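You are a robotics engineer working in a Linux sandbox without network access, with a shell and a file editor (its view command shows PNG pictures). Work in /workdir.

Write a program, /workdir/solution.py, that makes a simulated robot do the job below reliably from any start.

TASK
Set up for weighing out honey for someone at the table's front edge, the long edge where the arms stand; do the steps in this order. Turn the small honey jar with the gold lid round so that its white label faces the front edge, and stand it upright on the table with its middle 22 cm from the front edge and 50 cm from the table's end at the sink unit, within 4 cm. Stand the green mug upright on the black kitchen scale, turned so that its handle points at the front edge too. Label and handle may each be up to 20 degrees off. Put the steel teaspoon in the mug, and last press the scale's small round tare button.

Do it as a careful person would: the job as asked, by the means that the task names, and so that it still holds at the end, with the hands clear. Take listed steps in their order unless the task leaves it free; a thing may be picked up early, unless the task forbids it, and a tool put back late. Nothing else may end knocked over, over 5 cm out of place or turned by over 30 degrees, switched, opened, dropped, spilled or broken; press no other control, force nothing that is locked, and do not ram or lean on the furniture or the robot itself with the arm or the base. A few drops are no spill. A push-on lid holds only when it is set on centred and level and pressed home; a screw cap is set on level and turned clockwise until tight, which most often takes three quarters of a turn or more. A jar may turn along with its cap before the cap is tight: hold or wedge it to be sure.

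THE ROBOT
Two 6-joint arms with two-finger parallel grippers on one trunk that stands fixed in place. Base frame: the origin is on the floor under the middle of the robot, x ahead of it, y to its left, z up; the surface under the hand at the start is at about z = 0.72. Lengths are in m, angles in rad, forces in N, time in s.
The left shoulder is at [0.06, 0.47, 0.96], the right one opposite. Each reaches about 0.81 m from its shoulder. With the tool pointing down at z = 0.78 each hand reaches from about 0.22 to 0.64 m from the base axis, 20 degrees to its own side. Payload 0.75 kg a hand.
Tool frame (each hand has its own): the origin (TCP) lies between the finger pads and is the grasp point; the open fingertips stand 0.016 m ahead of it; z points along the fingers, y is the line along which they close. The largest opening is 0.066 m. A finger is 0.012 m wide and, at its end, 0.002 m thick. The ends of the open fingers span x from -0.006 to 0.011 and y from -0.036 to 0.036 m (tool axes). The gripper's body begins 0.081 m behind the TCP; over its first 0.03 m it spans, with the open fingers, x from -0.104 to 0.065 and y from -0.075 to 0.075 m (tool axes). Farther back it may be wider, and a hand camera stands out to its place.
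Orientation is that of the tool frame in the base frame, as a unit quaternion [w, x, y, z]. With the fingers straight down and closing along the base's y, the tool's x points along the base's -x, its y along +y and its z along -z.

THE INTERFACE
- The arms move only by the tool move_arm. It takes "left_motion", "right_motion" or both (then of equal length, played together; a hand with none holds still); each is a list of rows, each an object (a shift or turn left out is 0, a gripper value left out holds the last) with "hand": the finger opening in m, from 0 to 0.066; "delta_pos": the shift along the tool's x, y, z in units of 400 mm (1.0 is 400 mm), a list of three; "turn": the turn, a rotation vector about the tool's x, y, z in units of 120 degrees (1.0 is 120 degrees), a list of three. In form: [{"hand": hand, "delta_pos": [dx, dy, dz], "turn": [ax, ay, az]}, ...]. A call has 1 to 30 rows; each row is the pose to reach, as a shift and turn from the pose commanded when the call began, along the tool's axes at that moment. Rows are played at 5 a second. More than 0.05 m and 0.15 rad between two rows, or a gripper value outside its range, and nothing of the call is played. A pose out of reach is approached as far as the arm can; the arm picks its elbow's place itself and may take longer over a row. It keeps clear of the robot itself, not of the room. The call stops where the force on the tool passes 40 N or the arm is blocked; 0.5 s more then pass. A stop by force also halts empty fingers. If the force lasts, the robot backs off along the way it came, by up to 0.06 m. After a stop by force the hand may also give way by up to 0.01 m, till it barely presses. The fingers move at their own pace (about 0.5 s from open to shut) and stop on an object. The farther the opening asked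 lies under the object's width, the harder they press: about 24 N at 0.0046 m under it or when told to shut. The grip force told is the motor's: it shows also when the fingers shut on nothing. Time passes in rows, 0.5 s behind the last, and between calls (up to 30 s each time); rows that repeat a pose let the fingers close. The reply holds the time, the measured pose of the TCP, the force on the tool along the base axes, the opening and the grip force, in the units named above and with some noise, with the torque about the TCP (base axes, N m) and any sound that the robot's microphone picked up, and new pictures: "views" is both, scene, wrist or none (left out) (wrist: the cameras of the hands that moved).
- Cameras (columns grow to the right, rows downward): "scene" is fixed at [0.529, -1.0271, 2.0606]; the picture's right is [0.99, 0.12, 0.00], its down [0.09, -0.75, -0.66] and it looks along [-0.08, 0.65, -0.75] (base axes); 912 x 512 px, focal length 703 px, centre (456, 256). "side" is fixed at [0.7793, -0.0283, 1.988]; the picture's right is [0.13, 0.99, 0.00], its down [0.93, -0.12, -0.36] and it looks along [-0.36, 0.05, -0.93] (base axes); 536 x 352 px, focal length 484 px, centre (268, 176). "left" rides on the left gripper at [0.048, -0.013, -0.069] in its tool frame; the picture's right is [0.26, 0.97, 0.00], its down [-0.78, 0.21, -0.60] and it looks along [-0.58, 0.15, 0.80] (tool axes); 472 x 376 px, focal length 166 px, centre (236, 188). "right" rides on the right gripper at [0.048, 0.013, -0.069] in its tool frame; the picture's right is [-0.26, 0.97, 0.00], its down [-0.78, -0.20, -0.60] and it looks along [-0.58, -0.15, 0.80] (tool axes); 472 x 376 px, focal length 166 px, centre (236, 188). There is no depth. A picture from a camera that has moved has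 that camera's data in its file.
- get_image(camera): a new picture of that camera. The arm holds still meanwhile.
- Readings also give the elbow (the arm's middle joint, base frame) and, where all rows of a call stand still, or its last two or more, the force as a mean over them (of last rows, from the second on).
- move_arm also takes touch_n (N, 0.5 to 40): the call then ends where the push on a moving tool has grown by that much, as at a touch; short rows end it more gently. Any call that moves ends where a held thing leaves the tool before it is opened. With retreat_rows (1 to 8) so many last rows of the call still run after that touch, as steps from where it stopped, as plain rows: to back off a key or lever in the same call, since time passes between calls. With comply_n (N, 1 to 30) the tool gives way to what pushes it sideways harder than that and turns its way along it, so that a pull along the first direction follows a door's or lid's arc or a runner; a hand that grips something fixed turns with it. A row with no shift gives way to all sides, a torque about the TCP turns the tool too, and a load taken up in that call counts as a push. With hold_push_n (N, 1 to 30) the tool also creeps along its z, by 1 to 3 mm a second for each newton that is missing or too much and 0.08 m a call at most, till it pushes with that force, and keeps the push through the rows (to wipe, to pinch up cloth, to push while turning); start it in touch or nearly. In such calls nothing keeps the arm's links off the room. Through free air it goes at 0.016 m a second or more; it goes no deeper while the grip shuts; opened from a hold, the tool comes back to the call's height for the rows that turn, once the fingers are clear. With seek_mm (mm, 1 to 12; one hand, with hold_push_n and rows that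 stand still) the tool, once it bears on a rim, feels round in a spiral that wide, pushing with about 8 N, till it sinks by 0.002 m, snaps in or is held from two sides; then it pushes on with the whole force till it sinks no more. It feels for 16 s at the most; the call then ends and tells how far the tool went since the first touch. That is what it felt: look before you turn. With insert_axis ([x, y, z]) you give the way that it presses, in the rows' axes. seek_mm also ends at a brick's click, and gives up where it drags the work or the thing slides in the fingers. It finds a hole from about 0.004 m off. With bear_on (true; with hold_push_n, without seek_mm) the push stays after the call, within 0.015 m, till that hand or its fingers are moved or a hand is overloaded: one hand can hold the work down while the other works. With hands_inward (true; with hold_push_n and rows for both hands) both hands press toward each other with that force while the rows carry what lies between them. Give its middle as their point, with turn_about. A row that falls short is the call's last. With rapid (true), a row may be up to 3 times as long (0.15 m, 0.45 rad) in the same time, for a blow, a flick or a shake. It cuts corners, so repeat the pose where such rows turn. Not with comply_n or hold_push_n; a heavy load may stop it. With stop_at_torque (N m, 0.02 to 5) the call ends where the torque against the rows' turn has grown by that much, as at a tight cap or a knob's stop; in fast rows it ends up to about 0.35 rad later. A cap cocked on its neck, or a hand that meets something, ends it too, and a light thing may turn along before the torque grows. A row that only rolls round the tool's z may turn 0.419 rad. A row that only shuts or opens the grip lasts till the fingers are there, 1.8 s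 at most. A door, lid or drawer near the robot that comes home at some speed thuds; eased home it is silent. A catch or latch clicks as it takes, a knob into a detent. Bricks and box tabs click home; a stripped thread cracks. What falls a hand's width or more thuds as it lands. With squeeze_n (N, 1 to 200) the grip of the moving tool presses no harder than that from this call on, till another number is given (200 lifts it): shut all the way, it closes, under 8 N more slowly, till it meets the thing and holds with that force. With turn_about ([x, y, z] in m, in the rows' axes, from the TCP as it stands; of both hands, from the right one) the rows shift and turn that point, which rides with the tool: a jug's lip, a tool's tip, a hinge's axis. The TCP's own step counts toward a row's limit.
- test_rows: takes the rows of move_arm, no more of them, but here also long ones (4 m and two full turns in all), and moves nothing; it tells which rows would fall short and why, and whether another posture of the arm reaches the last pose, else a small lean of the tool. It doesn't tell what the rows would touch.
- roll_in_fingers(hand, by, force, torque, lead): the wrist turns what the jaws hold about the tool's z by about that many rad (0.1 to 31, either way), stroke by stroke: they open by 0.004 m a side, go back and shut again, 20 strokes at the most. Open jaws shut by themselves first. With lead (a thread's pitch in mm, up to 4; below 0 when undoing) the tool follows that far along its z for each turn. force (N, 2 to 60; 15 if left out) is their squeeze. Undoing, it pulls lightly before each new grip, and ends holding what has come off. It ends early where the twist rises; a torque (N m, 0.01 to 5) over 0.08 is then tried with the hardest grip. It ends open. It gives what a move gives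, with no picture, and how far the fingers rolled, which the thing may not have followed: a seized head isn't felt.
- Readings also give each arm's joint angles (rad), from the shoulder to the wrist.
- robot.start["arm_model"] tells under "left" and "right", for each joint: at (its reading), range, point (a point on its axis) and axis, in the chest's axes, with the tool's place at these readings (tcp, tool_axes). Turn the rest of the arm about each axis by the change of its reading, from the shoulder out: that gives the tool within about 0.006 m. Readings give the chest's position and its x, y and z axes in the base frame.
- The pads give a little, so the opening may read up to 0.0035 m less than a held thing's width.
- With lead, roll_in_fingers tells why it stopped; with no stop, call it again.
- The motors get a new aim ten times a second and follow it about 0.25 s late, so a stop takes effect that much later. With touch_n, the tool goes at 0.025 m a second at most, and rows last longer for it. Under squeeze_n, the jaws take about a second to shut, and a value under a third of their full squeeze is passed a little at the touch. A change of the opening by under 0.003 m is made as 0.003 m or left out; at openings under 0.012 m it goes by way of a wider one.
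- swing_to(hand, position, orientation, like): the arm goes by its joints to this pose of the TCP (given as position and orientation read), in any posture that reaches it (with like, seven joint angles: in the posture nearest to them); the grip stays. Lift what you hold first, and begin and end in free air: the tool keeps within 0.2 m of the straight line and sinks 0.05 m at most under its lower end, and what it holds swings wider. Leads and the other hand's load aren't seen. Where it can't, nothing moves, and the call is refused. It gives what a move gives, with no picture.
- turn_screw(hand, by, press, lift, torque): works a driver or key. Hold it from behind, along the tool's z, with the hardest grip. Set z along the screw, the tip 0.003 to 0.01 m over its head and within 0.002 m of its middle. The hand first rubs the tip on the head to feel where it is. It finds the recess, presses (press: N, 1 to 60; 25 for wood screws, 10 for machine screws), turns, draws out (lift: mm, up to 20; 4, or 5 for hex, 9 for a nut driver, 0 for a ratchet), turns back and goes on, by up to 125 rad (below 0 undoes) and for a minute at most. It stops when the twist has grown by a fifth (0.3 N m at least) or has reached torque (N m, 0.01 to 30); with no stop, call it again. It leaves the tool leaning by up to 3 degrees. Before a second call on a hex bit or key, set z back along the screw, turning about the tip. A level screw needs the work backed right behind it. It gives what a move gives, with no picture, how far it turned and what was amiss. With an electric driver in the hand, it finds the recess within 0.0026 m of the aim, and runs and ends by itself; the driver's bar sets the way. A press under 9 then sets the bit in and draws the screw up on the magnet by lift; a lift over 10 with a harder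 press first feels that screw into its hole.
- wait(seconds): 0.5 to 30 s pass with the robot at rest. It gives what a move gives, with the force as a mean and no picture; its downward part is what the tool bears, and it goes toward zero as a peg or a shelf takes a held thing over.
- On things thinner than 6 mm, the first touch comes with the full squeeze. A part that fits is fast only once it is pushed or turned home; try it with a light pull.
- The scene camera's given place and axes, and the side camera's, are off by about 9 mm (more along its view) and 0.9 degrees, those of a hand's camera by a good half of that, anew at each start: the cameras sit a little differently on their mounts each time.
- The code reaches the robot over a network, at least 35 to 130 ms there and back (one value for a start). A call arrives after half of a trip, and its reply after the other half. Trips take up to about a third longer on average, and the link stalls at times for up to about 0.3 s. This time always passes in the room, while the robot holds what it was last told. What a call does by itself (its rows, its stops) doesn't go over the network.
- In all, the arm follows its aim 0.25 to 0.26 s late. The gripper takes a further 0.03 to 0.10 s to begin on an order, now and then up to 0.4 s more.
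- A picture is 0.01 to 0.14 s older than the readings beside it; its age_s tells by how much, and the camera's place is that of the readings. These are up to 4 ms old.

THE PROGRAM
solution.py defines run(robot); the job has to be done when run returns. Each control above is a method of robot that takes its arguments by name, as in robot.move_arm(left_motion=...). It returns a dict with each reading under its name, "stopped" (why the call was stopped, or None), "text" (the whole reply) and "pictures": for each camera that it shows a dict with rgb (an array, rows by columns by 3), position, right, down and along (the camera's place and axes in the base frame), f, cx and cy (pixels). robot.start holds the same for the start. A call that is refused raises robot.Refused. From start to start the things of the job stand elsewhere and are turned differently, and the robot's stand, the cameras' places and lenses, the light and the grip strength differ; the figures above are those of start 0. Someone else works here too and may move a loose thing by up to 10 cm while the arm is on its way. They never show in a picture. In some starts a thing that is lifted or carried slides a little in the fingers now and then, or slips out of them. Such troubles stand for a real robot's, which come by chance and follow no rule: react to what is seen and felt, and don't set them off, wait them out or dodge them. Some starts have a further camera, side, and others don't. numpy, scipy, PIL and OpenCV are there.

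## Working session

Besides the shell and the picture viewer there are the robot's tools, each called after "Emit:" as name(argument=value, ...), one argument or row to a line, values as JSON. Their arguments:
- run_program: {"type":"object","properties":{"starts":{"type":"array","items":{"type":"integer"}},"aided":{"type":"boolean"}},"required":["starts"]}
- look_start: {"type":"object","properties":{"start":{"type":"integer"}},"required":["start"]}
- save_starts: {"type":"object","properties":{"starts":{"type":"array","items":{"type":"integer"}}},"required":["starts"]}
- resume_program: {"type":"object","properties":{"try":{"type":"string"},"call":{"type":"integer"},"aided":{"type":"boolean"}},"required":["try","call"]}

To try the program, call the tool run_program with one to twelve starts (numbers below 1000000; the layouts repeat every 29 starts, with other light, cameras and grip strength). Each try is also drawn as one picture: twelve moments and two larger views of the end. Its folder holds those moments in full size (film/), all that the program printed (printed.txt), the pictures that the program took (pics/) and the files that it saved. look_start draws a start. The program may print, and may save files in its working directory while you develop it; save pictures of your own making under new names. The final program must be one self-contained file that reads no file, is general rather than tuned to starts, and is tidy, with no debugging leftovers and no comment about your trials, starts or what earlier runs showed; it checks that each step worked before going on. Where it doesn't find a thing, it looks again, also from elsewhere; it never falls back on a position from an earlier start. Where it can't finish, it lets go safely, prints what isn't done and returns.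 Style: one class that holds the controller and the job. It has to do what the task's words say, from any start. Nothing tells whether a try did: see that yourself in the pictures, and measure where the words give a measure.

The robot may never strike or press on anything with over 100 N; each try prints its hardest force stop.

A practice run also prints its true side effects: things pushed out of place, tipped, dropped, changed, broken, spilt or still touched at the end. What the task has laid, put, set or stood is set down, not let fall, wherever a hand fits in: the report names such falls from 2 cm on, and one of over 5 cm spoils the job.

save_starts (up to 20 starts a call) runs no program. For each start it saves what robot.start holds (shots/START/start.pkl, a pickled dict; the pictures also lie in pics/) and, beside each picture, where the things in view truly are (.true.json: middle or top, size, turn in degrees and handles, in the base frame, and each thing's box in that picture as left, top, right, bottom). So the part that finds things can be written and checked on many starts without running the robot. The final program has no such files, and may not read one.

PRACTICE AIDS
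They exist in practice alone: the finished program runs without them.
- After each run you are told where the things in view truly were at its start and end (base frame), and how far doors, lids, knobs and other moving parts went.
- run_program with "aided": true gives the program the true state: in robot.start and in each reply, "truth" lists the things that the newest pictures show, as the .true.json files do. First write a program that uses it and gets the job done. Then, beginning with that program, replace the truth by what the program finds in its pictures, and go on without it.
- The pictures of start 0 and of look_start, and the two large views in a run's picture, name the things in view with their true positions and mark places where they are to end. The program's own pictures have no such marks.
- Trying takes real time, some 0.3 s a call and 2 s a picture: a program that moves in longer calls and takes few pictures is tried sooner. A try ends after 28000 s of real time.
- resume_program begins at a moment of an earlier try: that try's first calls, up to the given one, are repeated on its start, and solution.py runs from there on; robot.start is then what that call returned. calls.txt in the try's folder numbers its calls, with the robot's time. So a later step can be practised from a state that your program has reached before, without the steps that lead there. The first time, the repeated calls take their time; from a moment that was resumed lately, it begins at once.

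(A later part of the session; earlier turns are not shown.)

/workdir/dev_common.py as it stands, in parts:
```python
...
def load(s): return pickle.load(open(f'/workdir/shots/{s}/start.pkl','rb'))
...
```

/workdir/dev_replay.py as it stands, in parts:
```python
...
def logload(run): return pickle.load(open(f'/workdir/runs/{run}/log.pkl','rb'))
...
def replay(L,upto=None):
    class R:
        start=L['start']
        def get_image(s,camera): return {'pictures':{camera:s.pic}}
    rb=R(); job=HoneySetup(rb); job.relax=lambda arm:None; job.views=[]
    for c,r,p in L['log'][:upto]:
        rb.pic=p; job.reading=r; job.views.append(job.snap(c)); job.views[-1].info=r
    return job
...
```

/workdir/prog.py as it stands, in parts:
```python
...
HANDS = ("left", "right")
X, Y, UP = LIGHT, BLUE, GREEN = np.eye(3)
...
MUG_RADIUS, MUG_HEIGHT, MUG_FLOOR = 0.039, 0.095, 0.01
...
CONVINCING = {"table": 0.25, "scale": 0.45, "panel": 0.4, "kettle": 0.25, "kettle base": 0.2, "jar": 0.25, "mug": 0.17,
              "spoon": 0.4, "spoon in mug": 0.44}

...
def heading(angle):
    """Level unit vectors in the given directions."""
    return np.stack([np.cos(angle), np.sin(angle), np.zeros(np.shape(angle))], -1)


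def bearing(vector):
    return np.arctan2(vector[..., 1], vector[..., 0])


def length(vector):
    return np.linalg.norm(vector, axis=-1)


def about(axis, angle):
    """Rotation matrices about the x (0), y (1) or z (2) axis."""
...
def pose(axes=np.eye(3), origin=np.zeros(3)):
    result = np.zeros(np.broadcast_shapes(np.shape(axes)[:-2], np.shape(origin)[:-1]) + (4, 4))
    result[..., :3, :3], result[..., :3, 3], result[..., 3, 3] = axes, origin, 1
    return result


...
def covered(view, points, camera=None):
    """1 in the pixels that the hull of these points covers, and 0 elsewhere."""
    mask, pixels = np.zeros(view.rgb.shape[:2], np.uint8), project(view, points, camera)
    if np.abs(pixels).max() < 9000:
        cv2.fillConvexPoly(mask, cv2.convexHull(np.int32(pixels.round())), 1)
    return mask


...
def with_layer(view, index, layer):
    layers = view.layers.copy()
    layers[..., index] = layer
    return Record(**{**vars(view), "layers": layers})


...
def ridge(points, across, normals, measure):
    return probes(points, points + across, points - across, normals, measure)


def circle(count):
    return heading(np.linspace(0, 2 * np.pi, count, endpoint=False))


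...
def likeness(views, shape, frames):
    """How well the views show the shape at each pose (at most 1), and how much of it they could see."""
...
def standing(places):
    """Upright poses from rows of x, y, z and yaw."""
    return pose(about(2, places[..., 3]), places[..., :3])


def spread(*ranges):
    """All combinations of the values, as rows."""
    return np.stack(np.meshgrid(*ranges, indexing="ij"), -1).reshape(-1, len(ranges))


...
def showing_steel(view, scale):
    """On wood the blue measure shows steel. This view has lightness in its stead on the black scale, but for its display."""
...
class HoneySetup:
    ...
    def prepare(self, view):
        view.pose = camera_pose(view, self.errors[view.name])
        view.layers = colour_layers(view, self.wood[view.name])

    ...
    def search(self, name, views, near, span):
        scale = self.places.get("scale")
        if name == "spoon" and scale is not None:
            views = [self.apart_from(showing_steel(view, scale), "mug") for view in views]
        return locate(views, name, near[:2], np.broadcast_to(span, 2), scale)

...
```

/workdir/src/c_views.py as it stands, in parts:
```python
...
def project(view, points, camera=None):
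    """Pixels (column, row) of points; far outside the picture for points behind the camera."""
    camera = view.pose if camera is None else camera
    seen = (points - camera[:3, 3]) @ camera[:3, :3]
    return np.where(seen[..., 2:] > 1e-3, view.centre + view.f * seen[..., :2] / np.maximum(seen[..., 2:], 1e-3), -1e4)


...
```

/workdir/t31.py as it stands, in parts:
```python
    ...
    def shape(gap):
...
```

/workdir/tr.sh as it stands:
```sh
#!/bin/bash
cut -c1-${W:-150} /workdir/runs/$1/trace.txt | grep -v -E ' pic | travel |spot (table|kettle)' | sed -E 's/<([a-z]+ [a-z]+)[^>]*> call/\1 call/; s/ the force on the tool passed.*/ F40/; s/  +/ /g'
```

View /workdir/v/a.png

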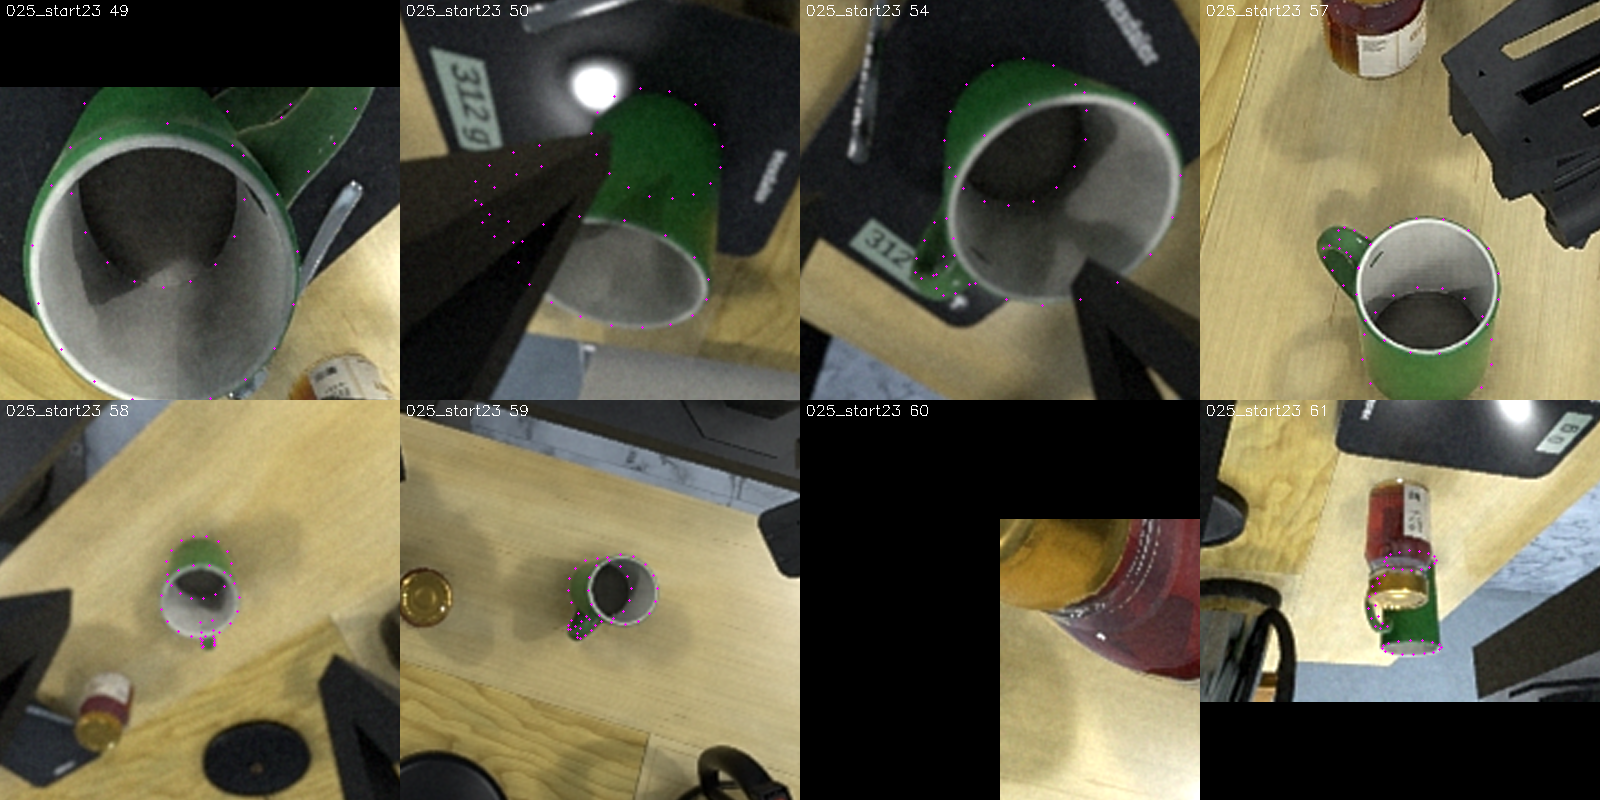

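```bash
cd /workdir && awk '$1>604 && $1<800' runs/025_start23/trace.txt | sed -E 's/  +/ /g; s/<([a-z]+ [a-z]+)[^>]*> call/\1 call/' | grep -v travel | cut -c1-120 | head -50
```

```text
 604.2 pic 71 left
 604.2 spot mug -> [ 421.3 -0.3 738. -176. ] score 0.69 seen 1.52 doubt 8
 604.2 advance spoon call 337
 604.2 plan spoon False -> <spoon right tilt -15 yaw 180 end [419.8 5.1 768.5 -75. ] merit 1.68>
 604.2 make spoon right call 337
 604.2 take spoon right call 337
 627.1 glance spoon right call 343
 627.1 pic 72 scene
 628.0 pic 73 left
 628.0 pic 74 side
 629.2 pic 75 right
 629.2 search spoon 0.03 -> [ 522.3 -212.7 720. -0.7] score 0.78 seen 0.68 doubt 0
 631.5 line right 0.008 0.0015 miss [ 0.9 -0.1 -0.8] calls 1 w 24.4
 632.9 line right 0.005 0.002 miss [-0.3 0.8 -0.8] calls 1 w 24.4
 637.4 lower right 0.018 False tips [ 436.8 -212.1 722.6] F [-12.7, -9.6, 15.6] calls 6
 640.0 set_opening right 0.0 w 7.3 f 32.1
 640.0 insert spoon right call 359
 641.8 line right 0.007 miss [-1.1 1.5 0.7] calls 1 w 7.3
 651.0 glance spoon right call 362
 651.0 pic 76 scene
 651.9 pic 77 left
 651.9 pic 78 side
 654.8 line right 0.008 0.003 miss [ 2. -0.1 -1. ] calls 1 w 6.9
 656.5 line right 0.005 0.003 miss [-0.7 -1.1 -0.1] calls 1 w 6.9
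 656.5 let_go spoon right call 368
 659.0 set_opening right 0.024 w 23.9 f 0.1
 662.0 line right 0.007 miss [ 4.6 -0.4 -0. ] calls 1 w 23.9
 662.0 look_again call 371
 662.0 find mug call 371
 671.6 pic 79 right
 680.8 pic 80 right
 680.8 spot mug -> [ 422.3 0.5 738. -178. ] score 0.52 seen 1.42 doubt 6
 682.9 pic 81 right
 688.5 pic 82 right
 710.2 pic 83 left
 710.2 find spoon call 392
 714.0 pic 84 left
 722.6 pic 85 left
 722.6 spot spoon -> None
 735.2 pic 86 left
 735.2 spot spoon -> None
 741.2 pic 87 left
 741.2 spot spoon -> None
 741.2 survey call 407
 750.8 pic 88 left
 754.6 pic 89 left
 761.3 pic 90 left
 766.5 pic 91 left
 771.7 pic 92 left
 776.5 pic 93 left
```

```bash
cd /workdir && N=mug H=80 python3 pz.py 025_start23:79,80,81,82,83,84,85,86 >/dev/null; ls t4[0-5].py t3[6-9].py; grep -l shows_spoon_in t*.py
```

```text
t36.py
t37.py
t38.py
t39.py
t40.py
t41.py
t42.py
t43.py
t44.py
t45.py
```

View /workdir/v/a.png

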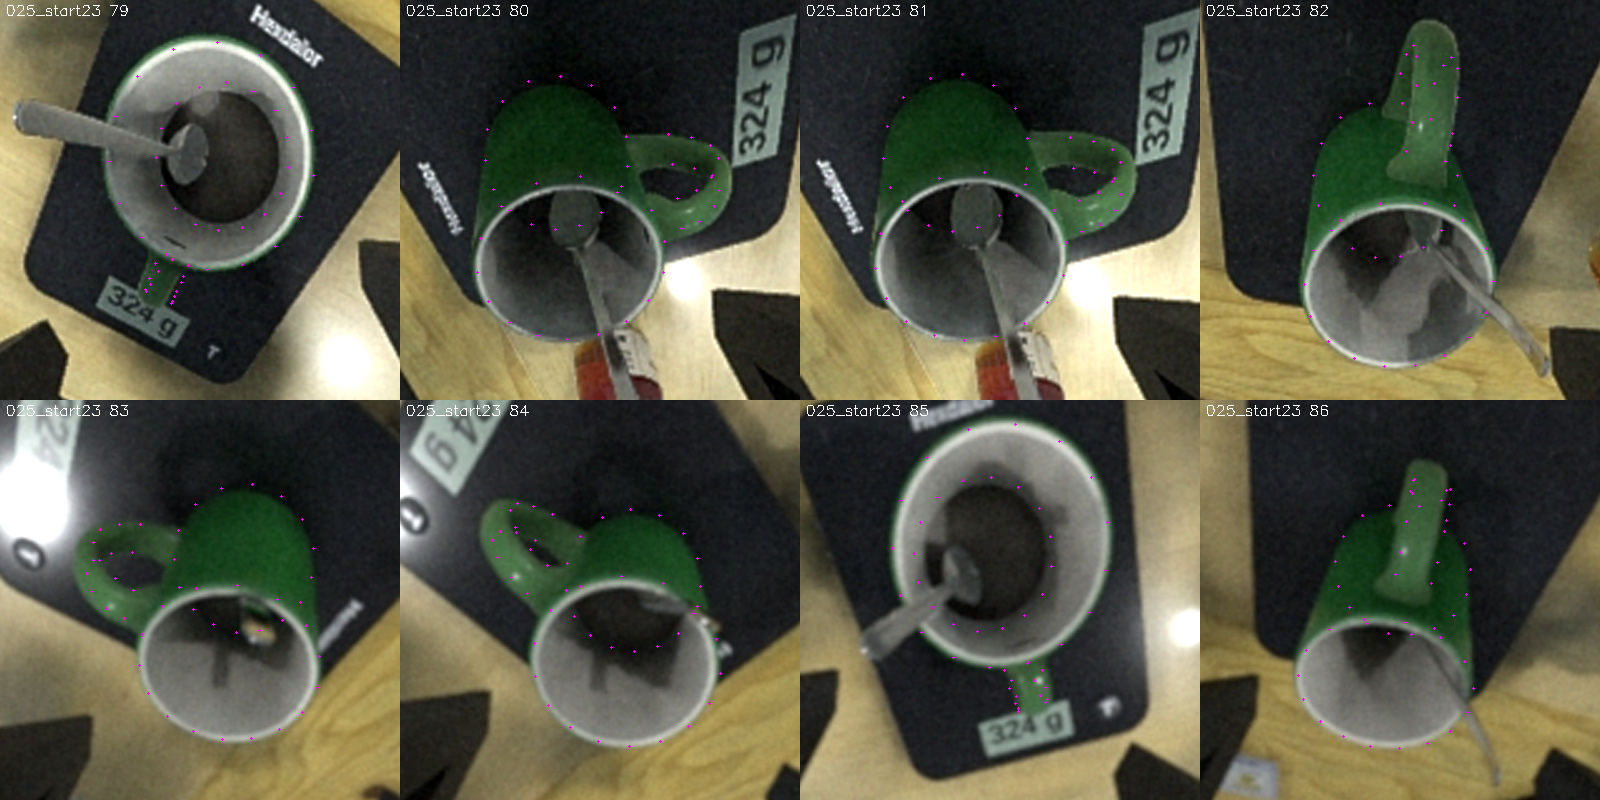

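```bash
cd /workdir && wc -l t3[6-9].py t4[0-5].py; cat t42.py; echo ------; cat t36.py | head -40; ls *.pkl; cat dev_replay.py
```

```text
   23 t36.py
   18 t37.py
   28 t38.py
   15 t39.py
   26 t40.py
   26 t41.py
    7 t42.py
   16 t43.py
   14 t44.py
    5 t45.py
  178 total
from t9 import *
for s in range(0,29,2):
    job=setup(s); m=job.plan('jar',False); st=job.places['jar']; arm=m.arm
    fr=upright_way(np.array([*st[:2],.74,st[3]]),np.array([*m.end[:2,3],.74,st[3]+wrap(bearing(m.end[:3,0])-st[3])]),0)
    path=joints_for(arm,fr@m.grip); tool,_,wrist=forward(arm,path)
    eff=1.5*length((wrist-arm.shoulder)[:,:2])+1.1*length((tool[:,:3,3]-arm.shoulder)[:,:2])
    print(s,st[:2]*1e3,job.goal('jar')[:2]*1e3,arm.side,'%.2f %.2f'%(eff[0],eff[-1]),can_lift(arm,path,.5),playable(arm,path),room(job.places,arm,path,OPEN,load=Record(name='jar',grip=m.grip)).min()*1e3)
------
# collect pairs of close views of the mug with and without the spoon in it
from dev_replay import *
data=[]
for run in sorted(os.path.basename(os.path.dirname(p)) for p in glob.glob('runs/01[0-9]*/cal.pkl')):
    L=logload(run); groups=[]; last=None
    for i,(c,r,p) in enumerate(L['log']):
        st=r.get('stack') or ['']
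        if st[-1].startswith('find mug') and c in HANDS and r['places']['mug'][2]>.73:
            if last!=i-1 or len(groups[-1])==2: groups.append([])
            groups[-1].append(i); last=i
    c=pickle.load(open(f'runs/{run}/cal.pkl','rb'))
    for g in groups[:7]:
        if len(g)<2: continue
        job=replay(dict(start=L['start'],log=[L['log'][i] for i in g]))
        for n in job.errors: job.errors[n][:]=c['errors'][n]
        for s,a in job.arms.items(): a.fingers=c['fingers'][s]
        job.wood=c['wood']
        for v in job.views: job.prepare(v)
        job.places=job.views[0].info['places']; f=job.search('mug',job.views,job.places['mug'],.13)
        T={t['name']:t for v in job.views for t in v.info.get('truth',[])}; sp=T.get('teaspoon'); inside=bool(sp and sp['centre'][2]>.79 and run!='015_start12')
        vs=[Record(f=v.f,centre=v.centre,pose=v.pose,layers=np.float16(v.layers),rgb=np.uint8(v.rgb)) for v in job.views]
        data.append((run,g,inside,f.place,vs,sp))
pickle.dump(data,open('inmug.pkl','wb')); print(len(data),sum(d[2] for d in data))
inmug.pkl
label.pkl
import pickle, numpy as np, cv2, time, importlib, glob, os
import prog
from prog import *
from dev_common import grid
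def logload(run): return pickle.load(open(f'/workdir/runs/{run}/log.pkl','rb'))
def truths(L):
    d={}
    for t in L['start'].get('truth',[]): d[t['name']]=t
    for c,r,p in L['log']:
        for t in r.get('truth',[]): d.setdefault(t['name'],t)
    return d
def replay(L,upto=None):
    class R:
        start=L['start']
        def get_image(s,camera): return {'pictures':{camera:s.pic}}
    rb=R(); job=HoneySetup(rb); job.relax=lambda arm:None; job.views=[]
    for c,r,p in L['log'][:upto]:
        rb.pic=p; job.reading=r; job.views.append(job.snap(c)); job.views[-1].info=r
    return job
def mark(img,view,X,k=1,col=(255,0,255),r=1):
    for u,v in project(view,np.atleast_2d(X)):
        if abs(u)<3000 and abs(v)<3000: cv2.circle(img,(int(round((u+.5)*k-.5)),int(round((v+.5)*k-.5))),r,col,-1)
def ready(run,upto=None):
    L=logload(run); job=replay(L,upto); c=pickle.load(open(f'/workdir/runs/{run}/cal.pkl','rb'))
    for n in job.errors: job.errors[n][:]=c['errors'][n]
    for s,a in job.arms.items(): a.fingers=c['fingers'][s]
    job.wood=c['wood']
    for v in job.views: job.prepare(v)
    return job,truths(L)
RUNS=sorted(os.path.basename(os.path.dirname(p)) for p in glob.glob('/workdir/runs/00[67]_*/cal.pkl'))
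np.set_printoptions(precision=3,suppress=True,linewidth=160)
from dev_common import mugc
def true_places(T):
    d={}
    t=T['pale worktable top']['top']; d['table']=[t[0]-.373,t[1]-.731,TABLE,0]
    c=np.array(T['kitchen scale']['centre']); d['scale']=d['panel']=[c[0],c[1],TABLE,np.radians(T['kitchen scale']['yaw']+90)]
    d['kettle']=[t[0]+.031,t[1]+.199,TABLE,-145*DEG]; d['kettle base']=[t[0]+.102,t[1]-.14,TABLE,0]
    j=T['honey jar']; d['jar']=[*j['centre'][:2],j['centre'][2]-.048,np.radians(j['yaw']-90)]
    d['mug']=[*mugc(T)[:2],T['mug']['centre'][2]-.047,np.radians(T['mug']['yaw'])]
    s=T['teaspoon']; a=np.radians(s['yaw']); d['spoon']=[*(np.array(s['centre'])+.048*heading(a))[:2],s['centre'][2]-.007,a]
    return {k:np.array(v,float) for k,v in d.items()}
```

```bash
cd /workdir && cat > t49.py <<'E'
# pairs of close views of the mug on the scale, cropped small, with and without the spoon in it
from dev_replay import *
data=[]
for run in sorted(os.path.basename(os.path.dirname(p)) for p in glob.glob('runs/0[12][0-9]*/cal.pkl')):
    L=logload(run); groups=[]; last=None
    for i,(c,r,p) in enumerate(L['log']):
        st=r.get('stack') or ['']
        if (st[-1].startswith('find mug') or st[-1].startswith('look_again')) and c in HANDS and r['places']['mug'][2]>.73:
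            if last!=i-1 or len(groups[-1])==2: groups.append([])
            groups[-1].append(i); last=i
    c=pickle.load(open(f'runs/{run}/cal.pkl','rb')); count={True:0,False:0}
    for g in groups:
        if len(g)<2: continue
        infos=[L['log'][i][1] for i in g]
        T={t['name']:t for r in infos for t in r.get('truth',[])}; sp=T.get('teaspoon')
        if 'truth' in infos[0]: inside=bool(sp and sp['centre'][2]>.79)
        else: inside='spoon in mug' in infos[0]['places'] and length((infos[0]['places']['spoon']-infos[0]['places']['mug'])[:2])<.002
        if count[inside]>=(8 if inside else 3): continue
        job=replay(dict(start=L['start'],log=[L['log'][i] for i in g]))
        for n in job.errors: job.errors[n][:]=c['errors'][n]
        for s,a in job.arms.items(): a.fingers=c['fingers'][s]
        job.wood=c['wood']
        for v in job.views: job.prepare(v)
        job.places=job.views[0].info['places']; f=job.search('mug',job.views,job.places['mug'],.03)
        if f.score<.25: continue
        count[inside]+=1; vs=[]
        for v in job.views:
            x,y=np.int32(project(v,f.place[:3]+.1*UP)); x0,y0=max(x-100,0),max(y-100,0); s=np.s_[y0:y+100,x0:x+100]
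            vs.append(Record(f=v.f,centre=v.centre-[x0,y0],pose=v.pose,layers=np.float16(v.layers[s]),rgb=np.uint8(v.rgb[s])))
        data.append((run,g,inside,f.place,vs,sp,job.places['scale']))
pickle.dump(data,open('inmug.pkl','wb')); print(len(data),sum(d[2] for d in data))
E
time python3 t49.py; ls -la inmug.pkl; sed -n '/^def covered/,/^def [a-z_]*(.*:$/p;/^def with_layer/,/^$/p' src/c_views.py
```

```text
178 66
-rw-r--r-- 1 agent agent 156797207 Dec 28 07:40 inmug.pkl
def covered(view, points, camera=None):
    """1 in the pixels that the hull of these points covers, and 0 elsewhere."""
    mask, pixels = np.zeros(view.rgb.shape[:2], np.uint8), project(view, points, camera)
    if np.abs(pixels).max() < 9000:
        cv2.fillConvexPoly(mask, cv2.convexHull(np.int32(pixels.round())), 1)
    return mask


def clear_of_fingers(view):
def with_layer(view, index, layer):
    layers = view.layers.copy()
    layers[..., index] = layer
    return Record(**{**vars(view), "layers": layers})

real	0m16.370s
user	0m9.459s
sys	0m2.445s
```

```bash
cd /workdir && cat > t50.py <<'E'
from dev_replay import *
import sys
data=pickle.load(open('inmug.pkl','rb'))
def score(views,mug,scale,forths,asides,n=120,stem=False):
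    yaw,forth,aside=spread(bearing(circle(n)),forths,asides).T
    k=np.hypot(forth,aside)<.027; yaw,forth,aside=yaw[k],forth[k],aside[k]
    tips=forth[:,None]*heading(yaw)+aside[:,None]*heading(yaw+np.pi/2)+MUG_FLOOR*UP
    along=0.0335*heading(yaw)+MUG_HEIGHT*UP-tips
    frames=pose(about(2,bearing(along))@about(1,-np.arcsin(along[:,2]/length(along))),mug[:3]+tips)
    neck=ridge(np.linspace(0.02*X,0.05*X,6),np.linspace(0.016*Y,0.007*Y,6),X+UP/2,3*LIGHT)
    handle=ridge(np.linspace(0.104*X,0.128*X,6),0.009*Y,X+UP/2,3*(BLUE-GREEN))
    mouth=mug[:3]+0.034*circle(16)+MUG_HEIGHT*UP
    inside=likeness([with_layer(v,3,v.layers[...,3]*covered(v,mouth)) for v in views],neck,frames)[0]
    outside=likeness([showing_steel(v,scale) for v in views],handle,frames)[0]
    s=(2*inside+outside)/3; b=s.argmax()
    return s[b],inside[b],outside[b],outside.max(),forth[b],aside[b]
rows=[]
for run,g,inside,mug,vs,sp,scale in data:
    vs=[Record(**{**vars(v),'layers':np.float32(v.layers)}) for v in vs]
    a=score(vs,mug,scale,[-.02,-.008,.004],[-.012,0,.012]); b=score(vs,mug,scale,np.arange(-.02,.021,.008),np.arange(-.021,.022,.007))
    rows.append((inside,a[0],b,run,g))
for lab in (True,False):
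    r=sorted([x for x in rows if x[0]==lab],key=lambda x:x[2][0]*(1 if lab else -1))
    print(lab,len(r))
    for x in r[:14]: print('  old %.2f new %.2f in %.2f out %.2f outmax %.2f tip %.3f %.3f'%(x[1],*x[2]),x[3],x[4])
E
time python3 t50.py
```

```text
True 66
  old 0.11 new 0.14 in 0.00 out 0.41 outmax 0.55 tip -0.012 -0.021 025_start23 [282, 283]
  old 0.10 new 0.15 in 0.18 out 0.09 outmax 0.38 tip 0.012 -0.000 015_start12 [36, 37]
  old 0.14 new 0.16 in 0.00 out 0.47 outmax 0.57 tip -0.012 -0.021 025_start23 [278, 279]
  old 0.15 new 0.19 in 0.00 out 0.56 outmax 0.60 tip -0.012 0.021 025_start23 [280, 281]
  old 0.14 new 0.19 in 0.29 out -0.01 outmax 0.86 tip -0.020 -0.007 015_start12 [136, 137]
  old 0.25 new 0.25 in 0.38 out -0.02 outmax 0.60 tip 0.004 -0.000 015_start12 [82, 83]
  old 0.15 new 0.25 in 0.45 out -0.16 outmax 0.38 tip 0.020 -0.000 015_start12 [228, 229]
  old 0.20 new 0.26 in 0.47 out -0.15 outmax 0.58 tip 0.012 -0.000 015_start12 [90, 91]
  old 0.17 new 0.28 in 0.40 out 0.05 outmax 0.42 tip 0.020 -0.007 015_start12 [320, 321]
  old 0.14 new 0.32 in 0.48 out 0.01 outmax 0.37 tip 0.020 -0.000 015_start12 [274, 275]
  old 0.23 new 0.34 in 0.47 out 0.08 outmax 0.43 tip 0.020 -0.000 015_start12 [182, 183]
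  old 0.39 new 0.41 in 0.69 out -0.16 outmax 0.77 tip -0.020 0.014 025_start19 [58, 59]
  old 0.40 new 0.43 in 0.58 out 0.13 outmax 0.83 tip -0.012 0.014 025_start19 [60, 61]
  old 0.30 new 0.53 in 0.53 out 0.52 outmax 0.63 tip 0.004 -0.007 025_start15 [53, 54]
False 112
  old 0.26 new 0.39 in 0.54 out 0.10 outmax 0.43 tip 0.012 -0.000 015_start2 [43, 44]
  old 0.35 new 0.39 in 0.54 out 0.09 outmax 0.42 tip 0.012 -0.000 018_start9 [47, 48]
  old 0.12 new 0.38 in 0.44 out 0.26 outmax 0.34 tip 0.020 -0.000 023_start23 [50, 51]
  old 0.13 new 0.38 in 0.51 out 0.12 outmax 0.41 tip 0.020 -0.000 018_start12 [30, 31]
  old 0.21 new 0.36 in 0.52 out 0.04 outmax 0.57 tip 0.012 -0.000 017_start2 [35, 36]
  old 0.11 new 0.36 in 0.53 out 0.02 outmax 0.34 tip 0.020 -0.000 023_start9 [43, 44]
  old 0.12 new 0.35 in 0.47 out 0.12 outmax 0.52 tip 0.020 -0.000 013_start3 [23, 24]
  old 0.13 new 0.34 in 0.46 out 0.10 outmax 0.36 tip 0.020 -0.000 015_start12 [29, 30]
  old 0.10 new 0.33 in 0.37 out 0.25 outmax 0.34 tip 0.020 -0.000 015_start10 [30, 31]
  old 0.31 new 0.33 in 0.25 out 0.49 outmax 0.71 tip 0.012 -0.007 018_start0 [37, 38]
  old 0.17 new 0.32 in 0.56 out -0.14 outmax 0.35 tip 0.020 -0.000 022_start7 [94, 95]
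  old 0.14 new 0.31 in 0.41 out 0.12 outmax 0.36 tip 0.020 -0.000 021_start6 [37, 38]
  old 0.33 new 0.31 in 0.29 out 0.33 outmax 0.58 tip 0.004 0.007 018_start12 [38, 39]
  old 0.11 new 0.31 in 0.51 out -0.10 outmax 0.36 tip 0.020 -0.000 020_start46 [31, 32]
real	0m4.680s
user	0m4.132s
sys	0m0.662s
```

```bash
cd /workdir && cat > t51.py <<'E'
from dev_replay import *
import sys
data=pickle.load(open('inmug.pkl','rb')); ims=[]
for a in sys.argv[1:]:
    run,i=a.split(':'); d=[d for d in data if d[0]==run and d[1][0]==int(i)][0]
    for v in d[4]:
        im=np.zeros((200,200,3),np.uint8); im[:v.rgb.shape[0],:v.rgb.shape[1]]=np.clip(v.rgb*1.3,0,255); cv2.putText(im,a[:3]+a[9:],(3,12),0,.4,(255,0,255)); ims.append(im)
while len(ims)%8: ims.append(ims[0]*0)
cv2.imwrite('v/a.png',np.vstack([np.hstack(ims[i:i+8]) for i in range(0,len(ims),8)])[...,::-1])
E
python3 t51.py 025_start23:282 025_start23:278 015_start12:36 025_start19:58 025_start19:60 025_start15:53 015_start2:43 018_start9:47 023_start23:50 018_start12:30 017_start2:35 018_start0:37
```

```text
(no output)
```

View /workdir/v/a.png

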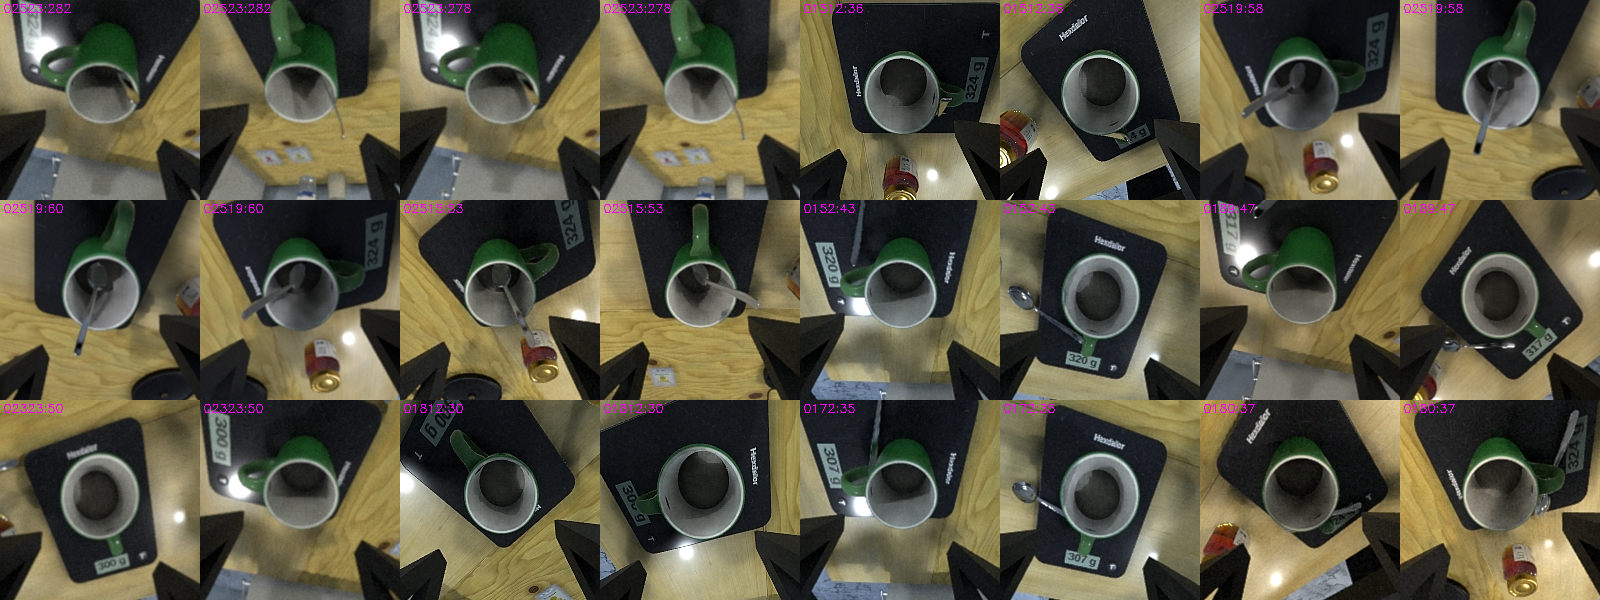

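```bash
cd /workdir && cat > t52.py <<'E'
from dev_replay import *
import sys
data=[d for d in pickle.load(open('inmug.pkl','rb')) if not (d[0]=='025_start23' and d[1][0]>200)]
def feats(views,mug,scale):
    yaw,forth,aside=spread(bearing(circle(120)),np.arange(-.02,.013,.008),np.arange(-.014,.015,.007)).T
    tips=forth[:,None]*heading(yaw)+aside[:,None]*heading(yaw+np.pi/2)+MUG_FLOOR*UP
    along=0.0335*heading(yaw)+MUG_HEIGHT*UP-tips
    frames=pose(about(2,bearing(along))@about(1,-np.arcsin(along[:,2]/length(along))),mug[:3]+tips)
    mouth=mug[:3]+0.034*circle(16)+MUG_HEIGHT*UP
    vin=[with_layer(v,3,v.layers[...,3]*covered(v,mouth)) for v in views]; vs=[showing_steel(v,scale) for v in views]
    vout=[with_layer(v,3,v.layers[...,3]*(1-covered(v,mug[:3]+0.039*circle(16)+MUG_HEIGHT*UP))) for v in vs]
    def both(p,w,m): return np.vstack([ridge(p,np.outer(w,a),n*s,m) for a,n in ((Y,UP),(UP,Y)) for s in (1,-1)])
    L=lambda a,b,n=6: np.linspace(a*X,b*X,n); one=np.ones(6)
    F={}
    F['neck']=likeness(vin,ridge(L(.02,.05),np.linspace(0.016*Y,0.007*Y,6),X+UP/2,3*LIGHT),frames)[0]
    F['bowl']=likeness(vin,ridge(L(.012,.034),0.018*Y,X+UP/2,4*LIGHT),frames)[0]
    F['bowl2']=likeness(vin,both(L(.012,.034),one*.018,4*LIGHT),frames)[0]
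    F['handle']=likeness(vs,ridge(L(.104,.128),0.009*Y,X+UP/2,3*(BLUE-GREEN)),frames)[0]
    F['handle_o']=likeness(vout,ridge(L(.098,.132),0.009*Y,X+UP/2,4*(BLUE-GREEN)),frames)[0]
    F['handle2']=likeness(vout,both(L(.098,.132),one*.009,4*(BLUE-GREEN)),frames)[0]
    F['stem+']=likeness(vin,ridge(L(.045,.085),0.007*Y,X+UP/2,4*LIGHT),frames)[0]
    F['stem-']=likeness(vin,ridge(L(.045,.085),0.007*Y,X+UP/2,-4*LIGHT),frames)[0]
    rim=standing(np.column_stack([np.tile(mug[:3],(len(yaw),1)),yaw]))
    F['rim']=likeness(views,ridge(np.array([[.0355,0,.095],[.0365,0,.095]]),np.array([[-.002,.011,0]])*[0,1,0],UP,-3*LIGHT),rim)[0]
    return {k:np.float16(v) for k,v in F.items()}
out=[]
for run,g,inside,mug,vs,sp,scale in data:
    vs=[Record(**{**vars(v),'layers':np.float32(v.layers)}) for v in vs]
    out.append((inside and run!='015_start12',run,g,feats(vs,mug,scale)))
pickle.dump(out,open('inmugf.pkl','wb'))
E
cat > t53.py <<'E'
import pickle,numpy as np
D=pickle.load(open('inmugf.pkl','rb')); y=np.array([d[0] for d in D])
F={k:np.float32([d[3][k] for d in D]) for k in D[0][3]}; F['stem']=np.maximum(F['stem+'],F['stem-'])
def show(name,s):
    s=s.max(1); p=np.sort(s[y]); n=np.sort(s[~y])[::-1]
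    print('%-34s pos %s med %.2f | neg %s med %.2f  d %.1f'%(name,np.round(p[:4],2),np.median(p),np.round(n[:4],2),np.median(n),(p.mean()-n.mean())/(p.std()+n.std())))
for k in F: show(k,F[k])
for e in ['(2*neck+handle)/3','(neck+handle_o)/2','(bowl+handle_o)/2','(bowl+handle2)/2','(bowl+stem+handle_o)/3','(neck+stem+handle_o)/3','(bowl+neck+stem+handle_o)/4','(bowl+stem+handle2)/3','(bowl2+stem+handle2)/3','(bowl+stem+handle_o+rim)/4','(neck+handle_o+rim)/3','(bowl+handle_o+rim)/3','(neck+stem+handle_o+rim)/4']:
    show(e,eval(e,dict(F)))
E
time python3 t52.py && python3 t53.py
```

```text
neck                               pos [0.61 0.62 0.64 0.67] med 0.94 | neg [0.58 0.57 0.54 0.52] med 0.34  d 2.9
bowl                               pos [0.92 0.92 0.93 0.93] med 0.96 | neg [0.88 0.88 0.88 0.87] med 0.75  d 2.2
bowl2                              pos [0.72 0.76 0.77 0.77] med 0.88 | neg [0.73 0.72 0.61 0.56] med 0.37  d 3.1
handle                             pos [0.21 0.37 0.41 0.41] med 0.77 | neg [0.63 0.62 0.61 0.6 ] med 0.36  d 1.2
handle_o                           pos [0.36 0.44 0.54 0.56] med 0.84 | neg [0.9  0.81 0.81 0.8 ] med 0.41  d 1.2
handle2                            pos [0.22 0.34 0.38 0.4 ] med 0.68 | neg [0.59 0.55 0.53 0.52] med 0.31  d 1.3
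stem+                              pos [0.31 0.34 0.42 0.43] med 0.85 | neg [0.41 0.37 0.32 0.3 ] med 0.11  d 2.6
stem-                              pos [0.44 0.46 0.46 0.46] med 0.68 | neg [0.78 0.75 0.73 0.72] med 0.37  d 0.9
rim                                pos [0.27 0.3  0.3  0.33] med 0.56 | neg [0.69 0.57 0.56 0.53] med 0.28  d 1.0
stem                               pos [0.44 0.51 0.56 0.64] med 0.85 | neg [0.78 0.75 0.73 0.72] med 0.37  d 1.4
(2*neck+handle)/3                  pos [0.41 0.43 0.47 0.53] med 0.80 | neg [0.39 0.39 0.36 0.33] med 0.20  d 2.8
(neck+handle_o)/2                  pos [0.36 0.4  0.42 0.44] med 0.80 | neg [0.43 0.42 0.41 0.38] med 0.20  d 2.2
(bowl+handle_o)/2                  pos [0.49 0.55 0.56 0.56] med 0.83 | neg [0.56 0.53 0.51 0.5 ] med 0.36  d 2.3
(bowl+handle2)/2                   pos [0.48 0.49 0.51 0.53] med 0.75 | neg [0.53 0.51 0.5  0.49] med 0.34  d 2.1
(bowl+stem+handle_o)/3             pos [0.44 0.45 0.45 0.45] med 0.77 | neg [0.38 0.36 0.36 0.35] med 0.22  d 2.5
(neck+stem+handle_o)/3             pos [0.33 0.35 0.43 0.43] med 0.76 | neg [0.35 0.32 0.27 0.27] med 0.12  d 2.4
(bowl+neck+stem+handle_o)/4        pos [0.37 0.38 0.41 0.41] med 0.80 | neg [0.4  0.38 0.34 0.33] med 0.22  d 2.3
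(bowl+stem+handle2)/3              pos [0.32 0.37 0.42 0.42] med 0.72 | neg [0.35 0.34 0.31 0.3 ] med 0.21  d 2.4
(bowl2+stem+handle2)/3             pos [0.27 0.32 0.34 0.37] med 0.67 | neg [0.3  0.29 0.26 0.26] med 0.11  d 2.2
(bowl+stem+handle_o+rim)/4         pos [0.24 0.35 0.39 0.4 ] med 0.70 | neg [0.26 0.26 0.25 0.25] med 0.15  d 2.6
(neck+handle_o+rim)/3              pos [0.15 0.29 0.31 0.36] med 0.70 | neg [0.34 0.34 0.31 0.29] med 0.13  d 2.2
(bowl+handle_o+rim)/3              pos [0.3  0.34 0.41 0.47] med 0.72 | neg [0.37 0.36 0.34 0.34] med 0.23  d 2.3
(neck+stem+handle_o+rim)/4         pos [0.21 0.24 0.37 0.39] med 0.69 | neg [0.26 0.24 0.23 0.23] med 0.08  d 2.7
real	0m9.196s
user	0m8.639s
sys	0m0.676s
```

```bash
cd /workdir && cat >> t53.py <<'E'
import itertools
print()
keys=['neck','bowl','bowl2','handle','handle_o','handle2','stem+']; res=[]
M={k:F[k].max(1) for k in keys}
for n in (1,2,3,4):
    for c in itertools.combinations_with_replacement(keys,n):
        for mode in ('c','d'):
            s=(sum(F[k] for k in c)/n).max(1) if mode=='c' else sum(M[k] for k in c)/n
            p=np.sort(s[y]); q=np.sort(s[~y])[::-1]
            res.append(((p[:3].mean()-q[:3].mean())/(np.median(p)-np.median(q)),mode,c,np.round(p[:3],2),np.round(q[:3],2),np.median(p),np.median(q)))
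res.sort(key=lambda r:-r[0])
for r in res[:8]+[r for r in res if len(set(r[2]))<3][:8]: print('%.2f'%r[0],*r[1:5],'%.2f %.2f'%r[5:])
E
python3 t53.py | sed -n '/^$/,$p'
```

```text
0.26 d ('neck', 'bowl2', 'handle', 'stem+') [0.58 0.63 0.64] [0.52 0.48 0.46] 0.81 0.30
0.25 d ('bowl2', 'bowl2', 'handle', 'stem+') [0.59 0.65 0.66] [0.56 0.52 0.46] 0.81 0.32
0.24 d ('neck', 'bowl', 'handle', 'stem+') [0.64 0.66 0.66] [0.56 0.55 0.52] 0.84 0.40
0.23 d ('bowl', 'bowl', 'bowl2', 'stem+') [0.73 0.76 0.77] [0.68 0.67 0.62] 0.91 0.50
0.23 d ('neck', 'neck', 'handle', 'stem+') [0.58 0.58 0.61] [0.49 0.46 0.45] 0.83 0.29
0.23 d ('bowl', 'bowl2', 'handle', 'stem+') [0.64 0.67 0.69] [0.6  0.56 0.56] 0.83 0.41
0.23 d ('neck', 'bowl2', 'bowl2', 'stem+') [0.62 0.66 0.66] [0.56 0.55 0.43] 0.88 0.31
0.22 d ('bowl', 'bowl2', 'bowl2', 'stem+') [0.67 0.73 0.73] [0.64 0.63 0.53] 0.89 0.40
0.22 d ('bowl', 'bowl', 'bowl', 'stem+') [0.78 0.79 0.8 ] [0.72 0.72 0.71] 0.93 0.59
0.21 d ('bowl', 'bowl', 'bowl2') [0.86 0.88 0.88] [0.83 0.83 0.75] 0.94 0.62
0.21 d ('bowl', 'bowl', 'bowl', 'bowl2') [0.88 0.89 0.89] [0.84 0.84 0.78] 0.94 0.65
0.21 d ('bowl2', 'bowl2', 'stem+') [0.58 0.66 0.67] [0.56 0.55 0.45] 0.87 0.29
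0.20 d ('neck', 'bowl', 'bowl', 'bowl') [0.85 0.85 0.86] [0.81 0.81 0.77] 0.96 0.65
0.20 d ('bowl2', 'stem+') [0.52 0.59 0.6 ] [0.48 0.46 0.41] 0.86 0.25
0.20 d ('bowl2', 'bowl2', 'stem+', 'stem+') [0.52 0.59 0.6 ] [0.48 0.46 0.41] 0.86 0.25
0.20 d ('bowl', 'bowl', 'stem+') [0.73 0.74 0.76] [0.68 0.67 0.65] 0.92 0.54
```

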